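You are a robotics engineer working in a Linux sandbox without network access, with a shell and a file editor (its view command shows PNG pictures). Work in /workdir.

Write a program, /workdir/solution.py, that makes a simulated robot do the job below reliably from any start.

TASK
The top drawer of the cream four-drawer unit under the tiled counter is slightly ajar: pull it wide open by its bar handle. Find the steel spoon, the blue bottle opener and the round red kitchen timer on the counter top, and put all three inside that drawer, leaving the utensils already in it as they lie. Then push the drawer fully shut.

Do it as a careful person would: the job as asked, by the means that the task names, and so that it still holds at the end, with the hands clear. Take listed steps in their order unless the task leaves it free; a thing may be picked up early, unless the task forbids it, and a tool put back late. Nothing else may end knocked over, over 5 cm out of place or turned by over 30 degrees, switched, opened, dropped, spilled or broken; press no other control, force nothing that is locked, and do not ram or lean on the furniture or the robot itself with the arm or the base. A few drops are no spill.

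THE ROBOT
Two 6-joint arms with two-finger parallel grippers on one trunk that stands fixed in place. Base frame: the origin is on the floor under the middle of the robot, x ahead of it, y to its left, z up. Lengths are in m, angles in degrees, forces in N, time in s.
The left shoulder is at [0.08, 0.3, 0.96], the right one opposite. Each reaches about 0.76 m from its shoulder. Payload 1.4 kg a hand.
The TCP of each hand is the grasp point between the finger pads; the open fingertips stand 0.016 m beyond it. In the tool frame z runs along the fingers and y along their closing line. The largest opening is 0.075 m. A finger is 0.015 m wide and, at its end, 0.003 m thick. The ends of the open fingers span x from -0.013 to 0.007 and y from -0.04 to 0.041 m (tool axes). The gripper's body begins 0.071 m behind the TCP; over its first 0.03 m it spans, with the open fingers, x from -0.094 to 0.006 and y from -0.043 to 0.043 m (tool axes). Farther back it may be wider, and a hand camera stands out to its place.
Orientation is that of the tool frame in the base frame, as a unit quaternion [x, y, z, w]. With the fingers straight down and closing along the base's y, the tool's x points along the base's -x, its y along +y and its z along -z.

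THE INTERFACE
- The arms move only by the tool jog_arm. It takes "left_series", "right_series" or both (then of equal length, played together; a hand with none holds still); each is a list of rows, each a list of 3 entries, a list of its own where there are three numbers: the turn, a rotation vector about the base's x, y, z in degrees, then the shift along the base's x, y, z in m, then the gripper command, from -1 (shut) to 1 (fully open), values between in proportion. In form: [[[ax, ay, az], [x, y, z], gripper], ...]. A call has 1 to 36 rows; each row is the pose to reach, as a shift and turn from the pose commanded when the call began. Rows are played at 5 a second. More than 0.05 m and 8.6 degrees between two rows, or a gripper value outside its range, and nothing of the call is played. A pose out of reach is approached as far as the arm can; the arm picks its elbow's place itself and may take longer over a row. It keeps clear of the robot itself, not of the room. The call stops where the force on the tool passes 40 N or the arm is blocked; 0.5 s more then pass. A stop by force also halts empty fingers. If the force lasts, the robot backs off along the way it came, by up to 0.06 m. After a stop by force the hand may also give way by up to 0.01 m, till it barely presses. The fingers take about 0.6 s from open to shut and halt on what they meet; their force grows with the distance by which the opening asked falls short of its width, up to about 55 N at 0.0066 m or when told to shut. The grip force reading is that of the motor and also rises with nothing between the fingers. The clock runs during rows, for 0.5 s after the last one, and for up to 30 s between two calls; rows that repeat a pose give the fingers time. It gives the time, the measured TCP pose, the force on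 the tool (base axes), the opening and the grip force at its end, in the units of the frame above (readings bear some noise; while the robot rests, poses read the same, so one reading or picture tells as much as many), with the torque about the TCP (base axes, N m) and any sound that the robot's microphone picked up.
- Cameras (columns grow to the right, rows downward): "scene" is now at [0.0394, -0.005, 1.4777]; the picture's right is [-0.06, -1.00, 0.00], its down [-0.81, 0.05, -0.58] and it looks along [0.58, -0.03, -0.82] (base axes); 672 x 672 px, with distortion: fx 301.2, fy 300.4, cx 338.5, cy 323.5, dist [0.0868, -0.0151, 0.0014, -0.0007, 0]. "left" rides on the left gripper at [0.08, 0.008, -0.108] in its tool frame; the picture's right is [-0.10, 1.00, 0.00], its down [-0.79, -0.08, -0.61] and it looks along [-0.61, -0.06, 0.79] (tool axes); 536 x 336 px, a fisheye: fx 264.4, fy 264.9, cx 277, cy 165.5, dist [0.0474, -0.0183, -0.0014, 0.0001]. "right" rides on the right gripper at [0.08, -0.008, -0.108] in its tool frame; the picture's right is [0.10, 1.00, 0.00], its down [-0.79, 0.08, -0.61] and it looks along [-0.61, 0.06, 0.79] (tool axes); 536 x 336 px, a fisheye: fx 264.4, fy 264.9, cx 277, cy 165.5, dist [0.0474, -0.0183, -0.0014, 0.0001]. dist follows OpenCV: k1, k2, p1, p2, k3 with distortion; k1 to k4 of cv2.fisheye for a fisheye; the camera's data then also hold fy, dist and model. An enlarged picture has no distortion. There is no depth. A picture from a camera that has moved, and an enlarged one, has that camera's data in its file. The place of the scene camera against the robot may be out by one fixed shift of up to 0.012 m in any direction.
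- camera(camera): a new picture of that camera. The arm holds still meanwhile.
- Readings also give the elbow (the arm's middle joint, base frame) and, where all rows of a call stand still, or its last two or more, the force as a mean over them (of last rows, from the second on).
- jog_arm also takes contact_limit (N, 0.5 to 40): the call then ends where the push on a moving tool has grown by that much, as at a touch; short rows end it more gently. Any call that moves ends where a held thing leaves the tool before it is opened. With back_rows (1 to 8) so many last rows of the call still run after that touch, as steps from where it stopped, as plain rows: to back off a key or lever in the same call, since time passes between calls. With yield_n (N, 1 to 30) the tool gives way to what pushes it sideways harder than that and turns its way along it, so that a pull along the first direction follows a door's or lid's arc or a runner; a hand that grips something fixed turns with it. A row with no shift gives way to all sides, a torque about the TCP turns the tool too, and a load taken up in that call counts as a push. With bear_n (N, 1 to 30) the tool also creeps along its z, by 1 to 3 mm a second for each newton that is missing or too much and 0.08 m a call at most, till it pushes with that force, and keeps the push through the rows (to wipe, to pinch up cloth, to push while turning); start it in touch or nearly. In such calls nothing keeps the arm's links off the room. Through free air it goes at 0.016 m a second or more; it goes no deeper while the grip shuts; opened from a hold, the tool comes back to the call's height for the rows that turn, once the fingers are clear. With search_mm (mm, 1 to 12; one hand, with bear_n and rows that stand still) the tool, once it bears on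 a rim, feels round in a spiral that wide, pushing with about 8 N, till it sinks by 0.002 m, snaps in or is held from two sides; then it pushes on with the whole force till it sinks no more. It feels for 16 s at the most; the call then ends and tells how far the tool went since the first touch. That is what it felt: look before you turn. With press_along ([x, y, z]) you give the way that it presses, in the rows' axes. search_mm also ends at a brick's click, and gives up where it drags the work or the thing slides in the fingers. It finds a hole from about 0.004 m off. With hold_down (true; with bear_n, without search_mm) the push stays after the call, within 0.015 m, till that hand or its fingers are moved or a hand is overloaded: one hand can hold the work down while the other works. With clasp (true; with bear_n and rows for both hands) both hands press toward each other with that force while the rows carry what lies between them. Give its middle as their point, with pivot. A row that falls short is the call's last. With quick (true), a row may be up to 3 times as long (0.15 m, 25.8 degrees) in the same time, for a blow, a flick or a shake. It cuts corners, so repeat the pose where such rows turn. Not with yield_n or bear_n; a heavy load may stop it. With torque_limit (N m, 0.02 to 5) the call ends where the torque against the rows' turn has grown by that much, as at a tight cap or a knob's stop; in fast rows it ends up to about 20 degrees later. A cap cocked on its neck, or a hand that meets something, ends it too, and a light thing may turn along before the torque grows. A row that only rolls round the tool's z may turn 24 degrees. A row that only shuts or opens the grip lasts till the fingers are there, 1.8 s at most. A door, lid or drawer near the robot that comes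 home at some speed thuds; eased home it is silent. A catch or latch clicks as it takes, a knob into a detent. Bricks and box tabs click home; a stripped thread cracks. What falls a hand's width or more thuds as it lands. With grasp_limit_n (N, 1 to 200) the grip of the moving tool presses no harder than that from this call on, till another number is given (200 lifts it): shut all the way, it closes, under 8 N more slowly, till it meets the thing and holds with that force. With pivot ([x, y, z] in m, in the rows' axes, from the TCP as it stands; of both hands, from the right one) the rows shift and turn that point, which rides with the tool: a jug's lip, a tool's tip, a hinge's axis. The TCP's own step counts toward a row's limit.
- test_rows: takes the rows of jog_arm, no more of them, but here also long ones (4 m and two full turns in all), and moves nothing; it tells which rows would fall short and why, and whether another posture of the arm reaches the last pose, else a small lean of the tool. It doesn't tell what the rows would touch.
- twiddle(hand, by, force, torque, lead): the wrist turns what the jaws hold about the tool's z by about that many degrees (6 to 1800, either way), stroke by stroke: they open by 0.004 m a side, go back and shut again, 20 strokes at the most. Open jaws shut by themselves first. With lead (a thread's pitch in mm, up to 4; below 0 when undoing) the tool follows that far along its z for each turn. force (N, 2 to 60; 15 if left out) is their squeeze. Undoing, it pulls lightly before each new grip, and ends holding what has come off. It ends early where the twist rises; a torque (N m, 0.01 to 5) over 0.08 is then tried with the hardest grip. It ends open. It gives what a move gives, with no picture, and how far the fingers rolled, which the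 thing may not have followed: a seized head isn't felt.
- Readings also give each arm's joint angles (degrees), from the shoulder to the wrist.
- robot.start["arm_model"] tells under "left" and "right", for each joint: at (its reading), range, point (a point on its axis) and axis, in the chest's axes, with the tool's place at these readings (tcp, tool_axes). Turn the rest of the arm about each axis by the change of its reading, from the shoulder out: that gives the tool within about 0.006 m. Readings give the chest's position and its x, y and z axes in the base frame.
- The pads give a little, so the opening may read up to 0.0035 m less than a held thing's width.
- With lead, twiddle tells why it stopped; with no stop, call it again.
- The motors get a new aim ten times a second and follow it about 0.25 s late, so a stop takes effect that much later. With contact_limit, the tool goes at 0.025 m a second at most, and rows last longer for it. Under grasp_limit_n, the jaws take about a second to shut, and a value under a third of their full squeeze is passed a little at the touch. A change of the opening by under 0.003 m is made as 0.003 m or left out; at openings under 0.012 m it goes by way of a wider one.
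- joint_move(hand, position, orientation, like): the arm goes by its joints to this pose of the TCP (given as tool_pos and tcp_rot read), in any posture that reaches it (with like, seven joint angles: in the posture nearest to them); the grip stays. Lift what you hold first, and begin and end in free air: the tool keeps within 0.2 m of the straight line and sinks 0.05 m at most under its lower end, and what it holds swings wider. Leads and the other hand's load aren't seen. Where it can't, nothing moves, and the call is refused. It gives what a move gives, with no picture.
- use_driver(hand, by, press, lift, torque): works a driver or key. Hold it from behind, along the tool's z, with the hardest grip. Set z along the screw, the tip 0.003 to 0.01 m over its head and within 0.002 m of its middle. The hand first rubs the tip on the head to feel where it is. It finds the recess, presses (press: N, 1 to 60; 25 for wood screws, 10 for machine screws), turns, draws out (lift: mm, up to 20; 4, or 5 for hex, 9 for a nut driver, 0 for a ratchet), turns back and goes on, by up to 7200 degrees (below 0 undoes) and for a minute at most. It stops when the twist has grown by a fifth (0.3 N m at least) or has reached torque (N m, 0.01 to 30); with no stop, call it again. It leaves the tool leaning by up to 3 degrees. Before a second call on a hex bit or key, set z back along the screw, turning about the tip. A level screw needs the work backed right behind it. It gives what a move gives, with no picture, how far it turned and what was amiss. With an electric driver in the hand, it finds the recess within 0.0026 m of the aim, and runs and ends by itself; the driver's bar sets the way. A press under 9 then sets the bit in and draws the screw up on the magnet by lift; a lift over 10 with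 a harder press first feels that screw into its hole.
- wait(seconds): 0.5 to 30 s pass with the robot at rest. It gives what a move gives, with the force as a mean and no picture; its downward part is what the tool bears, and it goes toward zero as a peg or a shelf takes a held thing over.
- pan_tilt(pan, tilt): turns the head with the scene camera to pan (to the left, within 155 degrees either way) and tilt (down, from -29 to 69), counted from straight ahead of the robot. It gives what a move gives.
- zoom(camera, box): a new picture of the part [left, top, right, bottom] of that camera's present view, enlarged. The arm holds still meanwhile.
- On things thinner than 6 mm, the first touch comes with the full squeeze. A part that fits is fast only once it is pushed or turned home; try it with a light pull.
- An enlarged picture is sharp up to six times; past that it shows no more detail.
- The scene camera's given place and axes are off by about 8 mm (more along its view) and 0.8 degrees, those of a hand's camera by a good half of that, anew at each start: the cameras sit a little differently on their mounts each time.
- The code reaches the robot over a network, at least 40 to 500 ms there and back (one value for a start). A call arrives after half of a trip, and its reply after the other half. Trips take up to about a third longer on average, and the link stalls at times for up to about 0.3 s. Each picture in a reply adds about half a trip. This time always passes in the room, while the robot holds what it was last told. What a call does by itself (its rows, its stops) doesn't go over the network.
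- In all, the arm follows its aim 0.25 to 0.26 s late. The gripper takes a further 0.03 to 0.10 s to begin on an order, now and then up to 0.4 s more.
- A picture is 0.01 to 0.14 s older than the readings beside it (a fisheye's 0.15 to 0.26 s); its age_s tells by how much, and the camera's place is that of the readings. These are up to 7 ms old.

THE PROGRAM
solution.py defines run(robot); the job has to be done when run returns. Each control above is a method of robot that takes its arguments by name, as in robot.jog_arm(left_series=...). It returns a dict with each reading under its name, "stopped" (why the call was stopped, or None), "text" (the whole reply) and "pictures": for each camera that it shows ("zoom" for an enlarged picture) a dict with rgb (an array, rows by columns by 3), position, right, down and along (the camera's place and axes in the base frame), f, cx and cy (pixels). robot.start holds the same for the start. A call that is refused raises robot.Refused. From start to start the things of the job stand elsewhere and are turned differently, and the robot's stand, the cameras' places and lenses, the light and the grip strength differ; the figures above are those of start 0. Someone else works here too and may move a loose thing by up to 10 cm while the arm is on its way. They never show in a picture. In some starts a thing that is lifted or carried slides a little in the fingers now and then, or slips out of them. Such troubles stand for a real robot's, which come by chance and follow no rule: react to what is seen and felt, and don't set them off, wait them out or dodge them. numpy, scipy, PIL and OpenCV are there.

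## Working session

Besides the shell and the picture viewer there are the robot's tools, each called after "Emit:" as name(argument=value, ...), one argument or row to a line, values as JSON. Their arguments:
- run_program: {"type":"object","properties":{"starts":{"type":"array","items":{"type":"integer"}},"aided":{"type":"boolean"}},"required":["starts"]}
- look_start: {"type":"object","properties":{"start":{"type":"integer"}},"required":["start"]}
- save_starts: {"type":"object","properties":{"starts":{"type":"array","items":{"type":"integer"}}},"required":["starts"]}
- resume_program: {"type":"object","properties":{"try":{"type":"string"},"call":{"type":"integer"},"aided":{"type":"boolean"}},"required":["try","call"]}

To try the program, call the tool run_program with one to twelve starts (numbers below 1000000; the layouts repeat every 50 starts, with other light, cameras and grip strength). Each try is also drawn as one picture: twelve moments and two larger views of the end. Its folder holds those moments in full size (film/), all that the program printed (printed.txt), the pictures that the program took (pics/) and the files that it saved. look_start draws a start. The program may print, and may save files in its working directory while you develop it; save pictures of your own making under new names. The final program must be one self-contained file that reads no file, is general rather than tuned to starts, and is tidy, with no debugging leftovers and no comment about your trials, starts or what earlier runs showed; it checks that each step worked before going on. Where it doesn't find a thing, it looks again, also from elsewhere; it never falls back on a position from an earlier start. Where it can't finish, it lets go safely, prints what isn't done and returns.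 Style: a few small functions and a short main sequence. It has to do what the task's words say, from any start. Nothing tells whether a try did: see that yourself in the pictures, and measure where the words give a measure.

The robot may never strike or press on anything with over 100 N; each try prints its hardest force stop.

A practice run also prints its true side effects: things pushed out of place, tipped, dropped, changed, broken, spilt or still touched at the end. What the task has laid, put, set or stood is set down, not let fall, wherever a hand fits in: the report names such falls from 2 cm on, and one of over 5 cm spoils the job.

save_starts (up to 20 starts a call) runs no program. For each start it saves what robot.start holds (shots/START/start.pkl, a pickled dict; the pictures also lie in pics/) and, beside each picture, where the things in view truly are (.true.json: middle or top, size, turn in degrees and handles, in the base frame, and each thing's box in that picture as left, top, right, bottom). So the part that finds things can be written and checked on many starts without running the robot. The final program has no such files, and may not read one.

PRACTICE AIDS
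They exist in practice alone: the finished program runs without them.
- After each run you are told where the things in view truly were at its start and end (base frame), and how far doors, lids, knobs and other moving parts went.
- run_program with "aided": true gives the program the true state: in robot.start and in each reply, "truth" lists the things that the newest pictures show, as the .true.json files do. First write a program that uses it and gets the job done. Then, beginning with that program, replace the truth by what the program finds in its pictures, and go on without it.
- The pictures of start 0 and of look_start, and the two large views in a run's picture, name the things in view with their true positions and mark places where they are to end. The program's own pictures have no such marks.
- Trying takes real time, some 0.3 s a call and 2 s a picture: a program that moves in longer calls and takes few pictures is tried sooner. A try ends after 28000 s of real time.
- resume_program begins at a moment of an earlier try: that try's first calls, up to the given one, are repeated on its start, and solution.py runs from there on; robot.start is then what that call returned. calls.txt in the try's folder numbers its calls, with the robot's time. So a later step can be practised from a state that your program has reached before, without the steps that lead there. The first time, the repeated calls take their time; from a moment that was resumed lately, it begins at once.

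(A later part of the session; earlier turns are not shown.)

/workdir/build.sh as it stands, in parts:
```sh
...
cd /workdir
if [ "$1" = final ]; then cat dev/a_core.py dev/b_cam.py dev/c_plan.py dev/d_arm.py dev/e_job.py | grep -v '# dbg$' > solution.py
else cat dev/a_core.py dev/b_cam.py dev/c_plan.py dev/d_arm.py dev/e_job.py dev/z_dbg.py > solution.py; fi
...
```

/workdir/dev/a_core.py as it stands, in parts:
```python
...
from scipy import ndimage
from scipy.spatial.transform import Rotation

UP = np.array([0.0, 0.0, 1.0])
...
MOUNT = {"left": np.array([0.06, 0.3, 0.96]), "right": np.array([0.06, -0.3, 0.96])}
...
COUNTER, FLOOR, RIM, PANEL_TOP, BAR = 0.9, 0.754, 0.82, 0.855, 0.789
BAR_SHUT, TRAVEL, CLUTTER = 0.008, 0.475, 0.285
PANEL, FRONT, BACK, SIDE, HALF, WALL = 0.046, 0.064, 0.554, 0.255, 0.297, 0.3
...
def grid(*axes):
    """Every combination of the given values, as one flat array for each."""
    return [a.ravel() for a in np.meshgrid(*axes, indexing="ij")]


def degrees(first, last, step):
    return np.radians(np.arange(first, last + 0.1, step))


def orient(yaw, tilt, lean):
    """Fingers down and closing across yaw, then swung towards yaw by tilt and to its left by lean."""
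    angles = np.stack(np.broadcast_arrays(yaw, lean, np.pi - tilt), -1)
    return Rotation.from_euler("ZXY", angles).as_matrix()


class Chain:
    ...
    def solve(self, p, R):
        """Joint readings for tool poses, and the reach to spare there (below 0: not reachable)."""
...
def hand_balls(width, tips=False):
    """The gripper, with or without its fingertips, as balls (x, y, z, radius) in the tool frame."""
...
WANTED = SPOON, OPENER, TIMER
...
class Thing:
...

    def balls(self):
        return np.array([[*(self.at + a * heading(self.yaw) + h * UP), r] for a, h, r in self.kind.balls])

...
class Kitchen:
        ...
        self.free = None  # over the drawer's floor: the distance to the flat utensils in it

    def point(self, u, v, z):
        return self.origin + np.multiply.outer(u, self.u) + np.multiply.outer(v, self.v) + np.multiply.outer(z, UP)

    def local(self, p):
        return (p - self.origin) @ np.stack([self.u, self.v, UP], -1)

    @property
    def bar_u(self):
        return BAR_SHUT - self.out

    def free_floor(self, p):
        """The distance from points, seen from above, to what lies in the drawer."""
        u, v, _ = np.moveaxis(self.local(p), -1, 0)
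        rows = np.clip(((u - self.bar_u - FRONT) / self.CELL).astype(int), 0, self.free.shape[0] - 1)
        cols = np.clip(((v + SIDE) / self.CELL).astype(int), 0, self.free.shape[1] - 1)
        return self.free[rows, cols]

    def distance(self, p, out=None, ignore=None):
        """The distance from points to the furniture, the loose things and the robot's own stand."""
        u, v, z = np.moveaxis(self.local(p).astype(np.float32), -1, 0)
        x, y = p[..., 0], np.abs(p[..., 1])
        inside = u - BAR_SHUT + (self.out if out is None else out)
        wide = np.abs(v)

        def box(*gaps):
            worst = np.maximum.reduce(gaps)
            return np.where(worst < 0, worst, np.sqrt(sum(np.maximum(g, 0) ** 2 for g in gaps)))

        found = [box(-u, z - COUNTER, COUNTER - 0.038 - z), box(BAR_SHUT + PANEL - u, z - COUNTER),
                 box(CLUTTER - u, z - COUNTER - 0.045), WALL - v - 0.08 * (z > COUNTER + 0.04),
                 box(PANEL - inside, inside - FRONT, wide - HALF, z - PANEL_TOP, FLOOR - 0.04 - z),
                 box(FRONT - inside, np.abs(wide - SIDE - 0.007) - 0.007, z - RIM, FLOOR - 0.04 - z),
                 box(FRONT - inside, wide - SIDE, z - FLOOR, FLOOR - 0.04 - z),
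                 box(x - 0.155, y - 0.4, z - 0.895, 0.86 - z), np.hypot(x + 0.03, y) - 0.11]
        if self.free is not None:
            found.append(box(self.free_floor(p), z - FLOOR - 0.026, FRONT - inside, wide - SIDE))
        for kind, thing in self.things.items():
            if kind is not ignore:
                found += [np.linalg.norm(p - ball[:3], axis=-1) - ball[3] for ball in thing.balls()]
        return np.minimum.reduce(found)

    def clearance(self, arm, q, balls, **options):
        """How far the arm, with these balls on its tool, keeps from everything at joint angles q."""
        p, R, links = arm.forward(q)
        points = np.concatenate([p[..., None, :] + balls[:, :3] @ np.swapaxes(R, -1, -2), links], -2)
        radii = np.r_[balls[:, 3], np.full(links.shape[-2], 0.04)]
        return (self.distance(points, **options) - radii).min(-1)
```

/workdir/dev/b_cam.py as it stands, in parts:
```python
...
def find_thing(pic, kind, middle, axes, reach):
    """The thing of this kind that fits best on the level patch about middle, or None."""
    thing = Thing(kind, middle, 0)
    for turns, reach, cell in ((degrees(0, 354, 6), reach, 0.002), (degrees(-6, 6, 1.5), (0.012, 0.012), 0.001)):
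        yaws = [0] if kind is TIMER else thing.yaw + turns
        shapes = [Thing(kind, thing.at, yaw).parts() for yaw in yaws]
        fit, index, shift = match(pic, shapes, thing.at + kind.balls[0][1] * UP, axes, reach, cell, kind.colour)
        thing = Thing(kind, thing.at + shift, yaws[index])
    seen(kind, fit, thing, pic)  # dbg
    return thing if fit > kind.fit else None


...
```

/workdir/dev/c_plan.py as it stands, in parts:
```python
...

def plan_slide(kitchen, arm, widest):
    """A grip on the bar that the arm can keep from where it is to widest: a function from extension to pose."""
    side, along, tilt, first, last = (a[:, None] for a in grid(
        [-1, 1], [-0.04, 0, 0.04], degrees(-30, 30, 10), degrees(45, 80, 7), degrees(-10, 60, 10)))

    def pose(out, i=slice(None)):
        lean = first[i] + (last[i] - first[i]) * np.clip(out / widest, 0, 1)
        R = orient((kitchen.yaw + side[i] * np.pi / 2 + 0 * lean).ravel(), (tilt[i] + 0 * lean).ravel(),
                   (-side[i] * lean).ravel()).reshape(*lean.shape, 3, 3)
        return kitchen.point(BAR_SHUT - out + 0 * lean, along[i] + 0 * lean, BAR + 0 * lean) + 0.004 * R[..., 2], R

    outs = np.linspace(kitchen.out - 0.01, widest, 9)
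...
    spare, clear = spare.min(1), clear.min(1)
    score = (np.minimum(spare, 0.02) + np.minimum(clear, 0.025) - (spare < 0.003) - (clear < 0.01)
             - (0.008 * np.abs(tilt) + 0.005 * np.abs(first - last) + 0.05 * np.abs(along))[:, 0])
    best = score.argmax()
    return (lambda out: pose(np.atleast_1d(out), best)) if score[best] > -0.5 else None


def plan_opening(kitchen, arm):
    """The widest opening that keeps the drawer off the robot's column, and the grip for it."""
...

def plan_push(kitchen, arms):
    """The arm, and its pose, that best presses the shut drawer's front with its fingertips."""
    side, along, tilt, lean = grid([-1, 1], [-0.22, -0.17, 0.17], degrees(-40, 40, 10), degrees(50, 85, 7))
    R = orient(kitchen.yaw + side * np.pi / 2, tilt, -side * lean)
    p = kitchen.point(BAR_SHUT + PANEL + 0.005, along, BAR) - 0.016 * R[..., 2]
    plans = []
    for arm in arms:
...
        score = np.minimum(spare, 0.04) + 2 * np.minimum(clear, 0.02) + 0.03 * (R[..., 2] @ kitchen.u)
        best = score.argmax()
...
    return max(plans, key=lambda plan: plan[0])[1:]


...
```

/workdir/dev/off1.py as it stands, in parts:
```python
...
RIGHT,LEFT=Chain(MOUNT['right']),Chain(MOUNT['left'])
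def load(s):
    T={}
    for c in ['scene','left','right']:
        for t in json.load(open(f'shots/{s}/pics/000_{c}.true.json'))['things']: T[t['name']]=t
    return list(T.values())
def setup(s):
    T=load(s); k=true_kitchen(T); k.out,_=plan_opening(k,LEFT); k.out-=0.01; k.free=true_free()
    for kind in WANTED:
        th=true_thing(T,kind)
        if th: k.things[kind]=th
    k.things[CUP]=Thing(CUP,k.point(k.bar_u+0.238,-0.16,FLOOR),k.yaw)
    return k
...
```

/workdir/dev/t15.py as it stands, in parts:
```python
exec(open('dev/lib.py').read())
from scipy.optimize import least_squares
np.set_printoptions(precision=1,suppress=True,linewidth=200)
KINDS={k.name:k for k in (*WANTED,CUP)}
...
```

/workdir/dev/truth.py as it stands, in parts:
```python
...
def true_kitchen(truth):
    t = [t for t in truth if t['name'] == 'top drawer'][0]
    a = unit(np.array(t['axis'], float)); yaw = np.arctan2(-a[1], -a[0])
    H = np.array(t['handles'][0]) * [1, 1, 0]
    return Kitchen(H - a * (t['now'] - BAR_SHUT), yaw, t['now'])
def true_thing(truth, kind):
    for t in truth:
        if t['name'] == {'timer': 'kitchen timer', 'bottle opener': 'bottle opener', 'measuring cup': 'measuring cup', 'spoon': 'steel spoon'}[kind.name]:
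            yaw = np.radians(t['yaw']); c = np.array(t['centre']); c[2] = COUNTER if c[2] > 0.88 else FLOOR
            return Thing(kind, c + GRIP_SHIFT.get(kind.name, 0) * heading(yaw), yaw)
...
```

```bash
cd /workdir && cat > dev/t17.py <<'E'
exec(open('dev/off1.py').read().split("if __name__")[0])
rows={k:[] for k in WANTED}
for s in range(38):
    T=load(s); k=true_kitchen(T)
    for kind in WANTED:
        t=true_thing(T,kind)
        if t: rows[kind].append((round(np.linalg.norm((t.at-MOUNT['right'])[:2]),3),s,round(np.linalg.norm((t.at-MOUNT['left'])[:2]),2),*k.local(t.at)[:2].round(2).tolist(),round(np.degrees(k.yaw))))
for kind,r in rows.items():
    r.sort(reverse=True); print(kind.name,[float(x[0]) for x in r]); print('  ',[tuple(map(float,x)) for x in r[:5]]); print('   u',min(x[3] for x in r),max(x[3] for x in r),'v',min(x[4] for x in r),max(x[4] for x in r))
print([ (s,*true_kitchen(load(s)).local(np.zeros(3))[:2].round(2).tolist(),round(np.degrees(true_kitchen(load(s)).yaw))) for s in range(38)])
E
python dev/t17.py
```

```text
spoon [0.679, 0.67, 0.645, 0.574, 0.54, 0.519, 0.51, 0.509, 0.498, 0.494, 0.493, 0.491, 0.483, 0.482, 0.477, 0.472, 0.469, 0.468, 0.452, 0.436, 0.43, 0.426, 0.421, 0.418, 0.417, 0.417, 0.412, 0.405, 0.405, 0.404, 0.401, 0.387, 0.386, 0.385, 0.379, 0.37, 0.315]
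   [(0.679, 32.0, 0.93, 0.11, -0.53, 0.0), (0.67, 37.0, 0.92, 0.11, -0.52, 0.0), (0.645, 2.0, 0.86, 0.08, -0.46, 0.0), (0.574, 15.0, 0.89, 0.24, -0.42, -45.0), (0.54, 3.0, 0.9, 0.19, -0.43, -45.0)]
   u 0.06 0.24 v -0.54 -0.35
bottle opener [0.784, 0.706, 0.661, 0.632, 0.626, 0.625, 0.619, 0.619, 0.619, 0.616, 0.61, 0.607, 0.592, 0.59, 0.579, 0.567, 0.555, 0.551, 0.545, 0.544, 0.54, 0.54, 0.539, 0.526, 0.522, 0.521, 0.511, 0.504, 0.502, 0.488, 0.483, 0.482, 0.472, 0.424, 0.42, 0.413, 0.407]
   [(0.784, 37.0, 0.81, 0.17, -0.22, 0.0), (0.706, 2.0, 0.79, 0.12, -0.3, 0.0), (0.661, 32.0, 0.76, 0.07, -0.31, 0.0), (0.632, 0.0, 0.86, 0.21, -0.25, -45.0), (0.626, 9.0, 0.85, 0.2, -0.25, -45.0)]
   u 0.05 0.22 v -0.37 -0.17
timer [0.761, 0.695, 0.692, 0.688, 0.644, 0.639, 0.633, 0.633, 0.632, 0.629, 0.613, 0.61, 0.604, 0.593, 0.591, 0.586, 0.585, 0.583, 0.581, 0.58, 0.58, 0.578, 0.559, 0.555, 0.551, 0.551, 0.532, 0.524, 0.523, 0.522, 0.517, 0.497, 0.493, 0.489, 0.486, 0.448, 0.438]
   [(0.761, 10.0, 0.88, 0.21, -0.18, -45.0), (0.695, 2.0, 0.69, 0.06, -0.18, 0.0), (0.692, 15.0, 0.82, 0.17, -0.19, -45.0), (0.688, 32.0, 0.69, 0.05, -0.19, 0.0), (0.644, 37.0, 0.74, 0.05, -0.3, 0.0)]
   u 0.04 0.22 v -0.3 -0.18
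[(0, -0.47, -0.54, -45), (1, -0.47, -0.54, -45), (2, -0.62, -0.19, 0), (3, -0.52, -0.54, -45), (4, -0.47, -0.54, -45), (5, -0.47, -0.54, -45), (6, -0.52, -0.54, -45), (7, -0.47, -0.44, -45), (8, -0.47, -0.44, -45), (9, -0.47, -0.54, -45), (10, -0.47, -0.64, -45), (11, -0.47, -0.44, -45), (12, -0.47, -0.54, -45), (13, -0.52, -0.49, -45), (14, -0.47, -0.54, -45), (15, -0.47, -0.59, -45), (16, -0.52, -0.39, -45), (17, -0.52, -0.54, -45), (18, -0.47, -0.49, -45), (19, -0.52, -0.54, -45), (20, -0.47, -0.34, -45), (21, -0.47, -0.44, -45), (22, -0.52, -0.49, -45), (23, -0.47, -0.54, -45), (24, -0.52, -0.54, -45), (25, -0.52, -0.54, -45), (26, -0.47, -0.59, -45), (27, -0.47, -0.44, -45), (28, -0.47, -0.44, -45), (29, -0.47, -0.49, -45), (30, -0.47, -0.59, -45), (31, -0.47, -0.54, -45), (32, -0.62, -0.19, 0), (33, -0.47, -0.44, -45), (34, -0.47, -0.44, -45), (35, -0.47, -0.44, -45), (36, -0.57, -0.34, -45), (37, -0.62, -0.19, 0)]
```

```bash
cd /workdir && python - <<'E'
s=open('dev/a_core.py').read()
s=s.replace("from scipy.spatial.transform import Rotation","from scipy.optimize import least_squares\nfrom scipy.spatial.transform import Rotation")
s=s.replace('''    def balls(self):
        return np.array([[*(self.at''','''    @property
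    def middle(self):
        return self.at + self.kind.balls[0][1] * UP

    def balls(self):
        return np.array([[*(self.at''')
s=s.replace("        wide = np.abs(v)\n","        wide = np.abs(v)\n        clutter = max([CLUTTER] + [self.local(thing.at)[0] + 0.045 for thing in self.things.values()])\n").replace("box(CLUTTER - u,","box(clutter - u,")
open('dev/a_core.py','w').write(s)

s=open('dev/b_cam.py').read()
s=s.replace("thing.at + kind.balls[0][1] * UP","thing.middle")
open('dev/b_cam.py','w').write(s)

s=open('dev/c_plan.py').read()
i=s.index('def plan_slide'); j=s.index('def plan_push')
s=s[:i]+'''def plan_slide(kitchen, arm, end):
    """A grip on the bar that the arm can keep up to this extension, as a function from extensions to poses, or None."""
    side, along, tilt, first, last = (a[:, None] for a in grid(
        [-1, 1], [-0.04, 0, 0.04], degrees(-30, 30, 10), degrees(45, 80, 7), degrees(-10, 60, 10)))
    least, most = sorted([kitchen.out, end])

    def pose(out, i=slice(None)):
        lean = first[i] + (last[i] - first[i]) * out / most
        R = orient((kitchen.yaw + side[i] * np.pi / 2 + 0 * lean).ravel(), (tilt[i] + 0 * lean).ravel(),
                   (-side[i] * lean).ravel()).reshape(*lean.shape, 3, 3)
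        return kitchen.point(BAR_SHUT - out + 0 * lean, along[i] + 0 * lean, BAR + 0 * lean) + 0.004 * R[..., 2], R

    outs = np.linspace(least - 0.01, most, 9)
    q, spare = arm.solve(*pose(outs))
    clear = kitchen.clearance(arm, q, hand_balls(0.03), out=outs[:, None])
    spare, clear = spare.min(1), clear.min(1)
    score = (np.minimum(spare, 0.02) + np.minimum(clear, 0.025) - (spare < 0.003) - (clear < 0.01)
             - (0.008 * np.abs(tilt) + 0.005 * np.abs(first - last) + 0.05 * np.abs(along))[:, 0])
    best = score.argmax()
    return (lambda out: pose(np.atleast_1d(out), best)) if score[best] > -0.5 else None


def plan_stroke(kitchen, arms, goal):
    """The arm that can move the drawer nearest to this extension, its grip and the extension that it gets to."""
    for end in np.arange(goal, kitchen.out, 0.015 * np.sign(kitchen.out - goal))[:-1]:
        for arm in arms:
            slide = plan_slide(kitchen, arm, end)
            if slide:
                return arm, slide, end
    return None


def widest_opening(kitchen):
    """The widest extension that keeps the drawer off its stop and off the robot's column."""
    u, v, _ = kitchen.local(np.zeros(3))
    outs = np.arange(0, TRAVEL - 0.014, 0.005)
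    return outs[np.hypot(np.maximum(BAR_SHUT + PANEL - outs - u, 0), max(abs(v) - HALF, 0)) > 0.125].max(initial=0)


'''+s[j:]
open('dev/c_plan.py','w').write(s)
s=open('dev/off1.py').read()
s=s.replace("k.out,_=plan_opening(k,LEFT); k.out-=0.01;","k.out=widest_opening(k)-0.01;")
open('dev/off1.py','w').write(s)
E
cat > dev/t18.py <<'E'
exec(open('dev/off1.py').read().split("if __name__")[0])
LEFT.n='L';RIGHT.n='R'; done=set()
for s in range(38):
    k=true_kitchen(load(s)); key=tuple(k.local(np.zeros(3)).round(2))
    if key in done: continue
    done.add(key); out=f'{s} {np.array(key[:2])}'; t0=time.time()
    for goal in (widest_opening(k),0.05):
        out+=f' | goal {goal:.3f}'
        while abs(k.out-goal)>0.03:
            r=plan_stroke(k,[LEFT,RIGHT],goal)
            if not r: out+=' NONE'; break
            a,sl,end=r; p,R=sl(np.linspace(k.out,end,9)); q,sp=a.solve(p,R)
            out+=f' {a.n}{end:.3f} sp{sp.min()*1e3:.0f} c{k.clearance(a,q,hand_balls(0.03),out=np.linspace(k.out,end,9)[:,None]).min()*1e3:.0f}'; k.out=end
    a,p,R=plan_push(k,[LEFT,RIGHT]); q,sp=a.solve(p,R)
    print(out,'| push',a.n,f'sp{sp*1e3:.0f} c{k.clearance(a,q,hand_balls(0),out=0)*1e3:.0f}',k.local(p)[1].round(2),round(time.time()-t0,1))
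E
python dev/t18.py
```

```text
0 [-0.47 -0.54] | goal 0.460 L0.460 sp31 c36 | goal 0.050 L0.050 sp31 c36 | push L sp41 c15 -0.17 0.2
2 [-0.62 -0.19] | goal 0.460 L0.385 sp31 c17 NONE | goal 0.050 L0.050 sp31 c17 | push R sp45 c15 -0.22 2.2
3 [-0.52 -0.54] | goal 0.460 L0.460 sp30 c37 | goal 0.050 L0.050 sp30 c37 | push R sp46 c13 -0.18 0.2
7 [-0.47 -0.44] | goal 0.460 L0.460 sp38 c31 | goal 0.050 L0.050 sp38 c31 | push L sp47 c15 -0.22 0.2
10 [-0.47 -0.64] | goal 0.460 L0.460 sp29 c36 | goal 0.050 L0.050 sp29 c36 | push L sp41 c14 -0.22 0.2
13 [-0.52 -0.49] | goal 0.460 L0.460 sp35 c37 | goal 0.050 L0.050 sp35 c37 | push R sp47 c14 -0.23 0.2
15 [-0.47 -0.59] | goal 0.460 L0.460 sp27 c37 | goal 0.050 L0.050 sp27 c37 | push L sp41 c15 -0.22 0.2
16 [-0.52 -0.39] | goal 0.460 L0.460 sp23 c33 | goal 0.050 L0.050 sp23 c33 | push R sp29 c14 -0.18 0.2
18 [-0.47 -0.49] | goal 0.460 L0.460 sp38 c36 | goal 0.050 L0.050 sp38 c36 | push L sp48 c15 -0.17 0.2
20 [-0.47 -0.34] | goal 0.410 L0.410 sp27 c30 | goal 0.050 L0.050 sp27 c30 | push L sp49 c15 -0.17 0.2
36 [-0.57 -0.34] | goal 0.460 L0.460 sp26 c26 | goal 0.050 L0.050 sp26 c26 | push R sp34 c14 -0.17 0.2
```

```bash
cd /workdir && cat > dev/t19.py <<'E'
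exec(open('dev/off1.py').read().split("if __name__")[0])
k=true_kitchen(load(2))
side,along,tilt,lean=grid([-1,1],[-0.06,-0.04,0,0.04,0.06],degrees(-60,60,10),degrees(-20,60,5))
R=orient(k.yaw+side*np.pi/2,tilt,-side*lean)
for out in (0.37,0.385,0.4,0.415,0.43,0.445):
  for n,a in (('L',LEFT),('R',RIGHT)):
    p=k.point(BAR_SHUT-out+0*lean,along,BAR+0*lean)+0.004*R[...,2]
    q,sp=a.solve(p,R); c=k.clearance(a,q,hand_balls(0.03),out=out); i=np.where(sp>0.003,c,-1).argmax()
    print(out,n,side[i],along[i],np.degrees([tilt[i],lean[i]]).round(),round(sp[i],3),round(c[i],3),np.degrees(q[i]).round())
E
python dev/t19.py
```

```text
0.37 L -1 0.0 [20. 25.] 0.006 0.018 [-36.  -5. 169. -16.  -2.  58.]
0.37 R 1 -0.06 [20. 25.] 0.112 0.018 [ 73.  42.  97.  13. -16. -26.]
0.385 L -1 -0.06 [10. 20.] 0.037 0.017 [-55.   8. 151.   2.  10.  39.]
0.385 R 1 -0.06 [10. 20.] 0.084 0.017 [ 74.  49.  82.  33. -16. -20.]
0.4 L -1 -0.06 [ 0. 15.] 0.054 0.013 [-59.  14. 141.  17.  13.  32.]
0.4 R 1 -0.06 [ 0. 15.] 0.042 0.013 [ 75.  59.  62.  55. -14. -16.]
0.415 L -1 -0.06 [ 0. 10.] 0.055 0.009 [-59.  14. 140.  21.   9.  31.]
0.415 R 1 -0.06 [ 0. 10.] 0.04 0.009 [ 75.  59.  61.  57. -10. -15.]
0.43 L -1 -0.06 [-20.   5.] 0.075 0.002 [-64.  30. 123.  43.  13.  23.]
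0.43 R 1 -0.04 [0. 5.] 0.019 0.001 [ 76.  66.  48.  65.  -5. -15.]
0.445 L 1 0.04 [-20.   0.] 0.01 -0.004 [ 12.  -0. 166.  18. -20. -77.]
0.445 R 1 0.0 [60. -5.] 0.083 -0.005 [ 70.  41. 119. -38.  20.  -6.]
```

View /workdir/runs/018_start102/film.png

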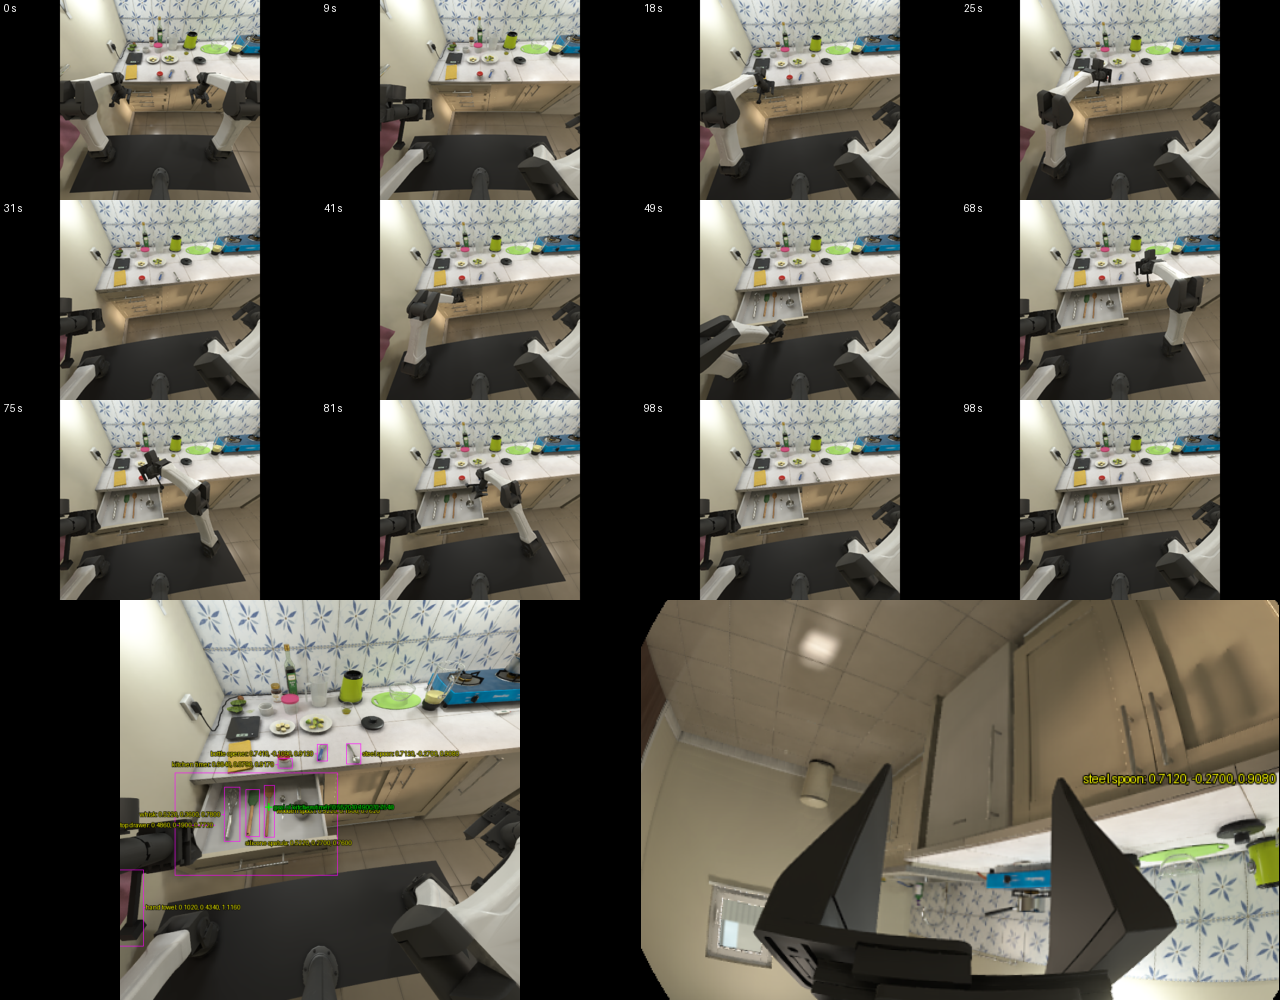

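```bash
cd /workdir && ls runs | tail -3 && sed -n '/^def plan_slide/,/^def plan_route/p' dev/c_plan.py && grep -n "shifted\|find_fingers" dev/[a-e]_*.py
```

```text
018_start137
018_start156
018_start53
def plan_slide(kitchen, arm, end):
    """A grip on the bar that the arm can keep up to this extension, as a function from extensions to poses, or None."""
    side, along, tilt, first, last = (a[:, None] for a in grid(
        [-1, 1], [-0.04, 0, 0.04], degrees(-30, 30, 10), degrees(45, 80, 7), degrees(-10, 60, 10)))
    least, most = sorted([kitchen.out, end])

    def pose(out, i=slice(None)):
        lean = first[i] + (last[i] - first[i]) * out / most
        R = orient((kitchen.yaw + side[i] * np.pi / 2 + 0 * lean).ravel(), (tilt[i] + 0 * lean).ravel(),
                   (-side[i] * lean).ravel()).reshape(*lean.shape, 3, 3)
        return kitchen.point(BAR_SHUT - out + 0 * lean, along[i] + 0 * lean, BAR + 0 * lean) + 0.004 * R[..., 2], R

    outs = np.linspace(least - 0.01, most, 9)
    q, spare = arm.solve(*pose(outs))
    clear = kitchen.clearance(arm, q, hand_balls(0.03), out=outs[:, None])
    spare, clear = spare.min(1), clear.min(1)
    score = (np.minimum(spare, 0.02) + np.minimum(clear, 0.025) - (spare < 0.003) - (clear < 0.01)
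             - (0.008 * np.abs(tilt) + 0.005 * np.abs(first - last) + 0.05 * np.abs(along))[:, 0])
    best = score.argmax()
    return (lambda out: pose(np.atleast_1d(out), best)) if score[best] > -0.5 else None


def plan_stroke(kitchen, arms, goal):
    """The arm that can move the drawer nearest to this extension, its grip and the extension that it gets to."""
    for end in np.arange(goal, kitchen.out, 0.015 * np.sign(kitchen.out - goal))[:-1]:
        for arm in arms:
            slide = plan_slide(kitchen, arm, end)
            if slide:
                return arm, slide, end
    return None


def widest_opening(kitchen):
    """The widest extension that keeps the drawer off its stop and off the robot's column."""
    u, v, _ = kitchen.local(np.zeros(3))
    outs = np.arange(0, TRAVEL - 0.014, 0.005)
    return outs[np.hypot(np.maximum(BAR_SHUT + PANEL - outs - u, 0), max(abs(v) - HALF, 0)) > 0.125].max(initial=0)


def plan_push(kitchen, arms):
    """The arm, and its pose, that best presses the shut drawer's front with its fingertips."""
    side, along, tilt, lean = grid([-1, 1], [-0.22, -0.17, 0.17], degrees(-40, 40, 10), degrees(50, 85, 7))
    R = orient(kitchen.yaw + side * np.pi / 2, tilt, -side * lean)
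    p = kitchen.point(BAR_SHUT + PANEL + 0.005, along, BAR) - 0.016 * R[..., 2]
    plans = []
    for arm in arms:
        q, spare = arm.solve(p, R)
        spare = np.minimum(spare, arm.solve(p - 0.09 * kitchen.u, R)[1])
        clear = kitchen.clearance(arm, q, hand_balls(0), out=0)
        score = np.minimum(spare, 0.04) + 2 * np.minimum(clear, 0.02) + 0.03 * (R[..., 2] @ kitchen.u)
        best = score.argmax()
        plans.append((score[best], arm, p[best], R[best]))
    return max(plans, key=lambda plan: plan[0])[1:]


def plan_route(kitchen, arm, start, goal, balls, held=None):
dev/b_cam.py:93:    """The picture with its camera turned by R and then shifted by p."""
dev/b_cam.py:97:def find_fingers(pic, width):
dev/d_arm.py:121:        fit, shift = find_fingers(pic, self.p, self.R, self.width, 0.012)
dev/d_arm.py:123:        return shifted(pic, shift * (fit > 0.1))
```

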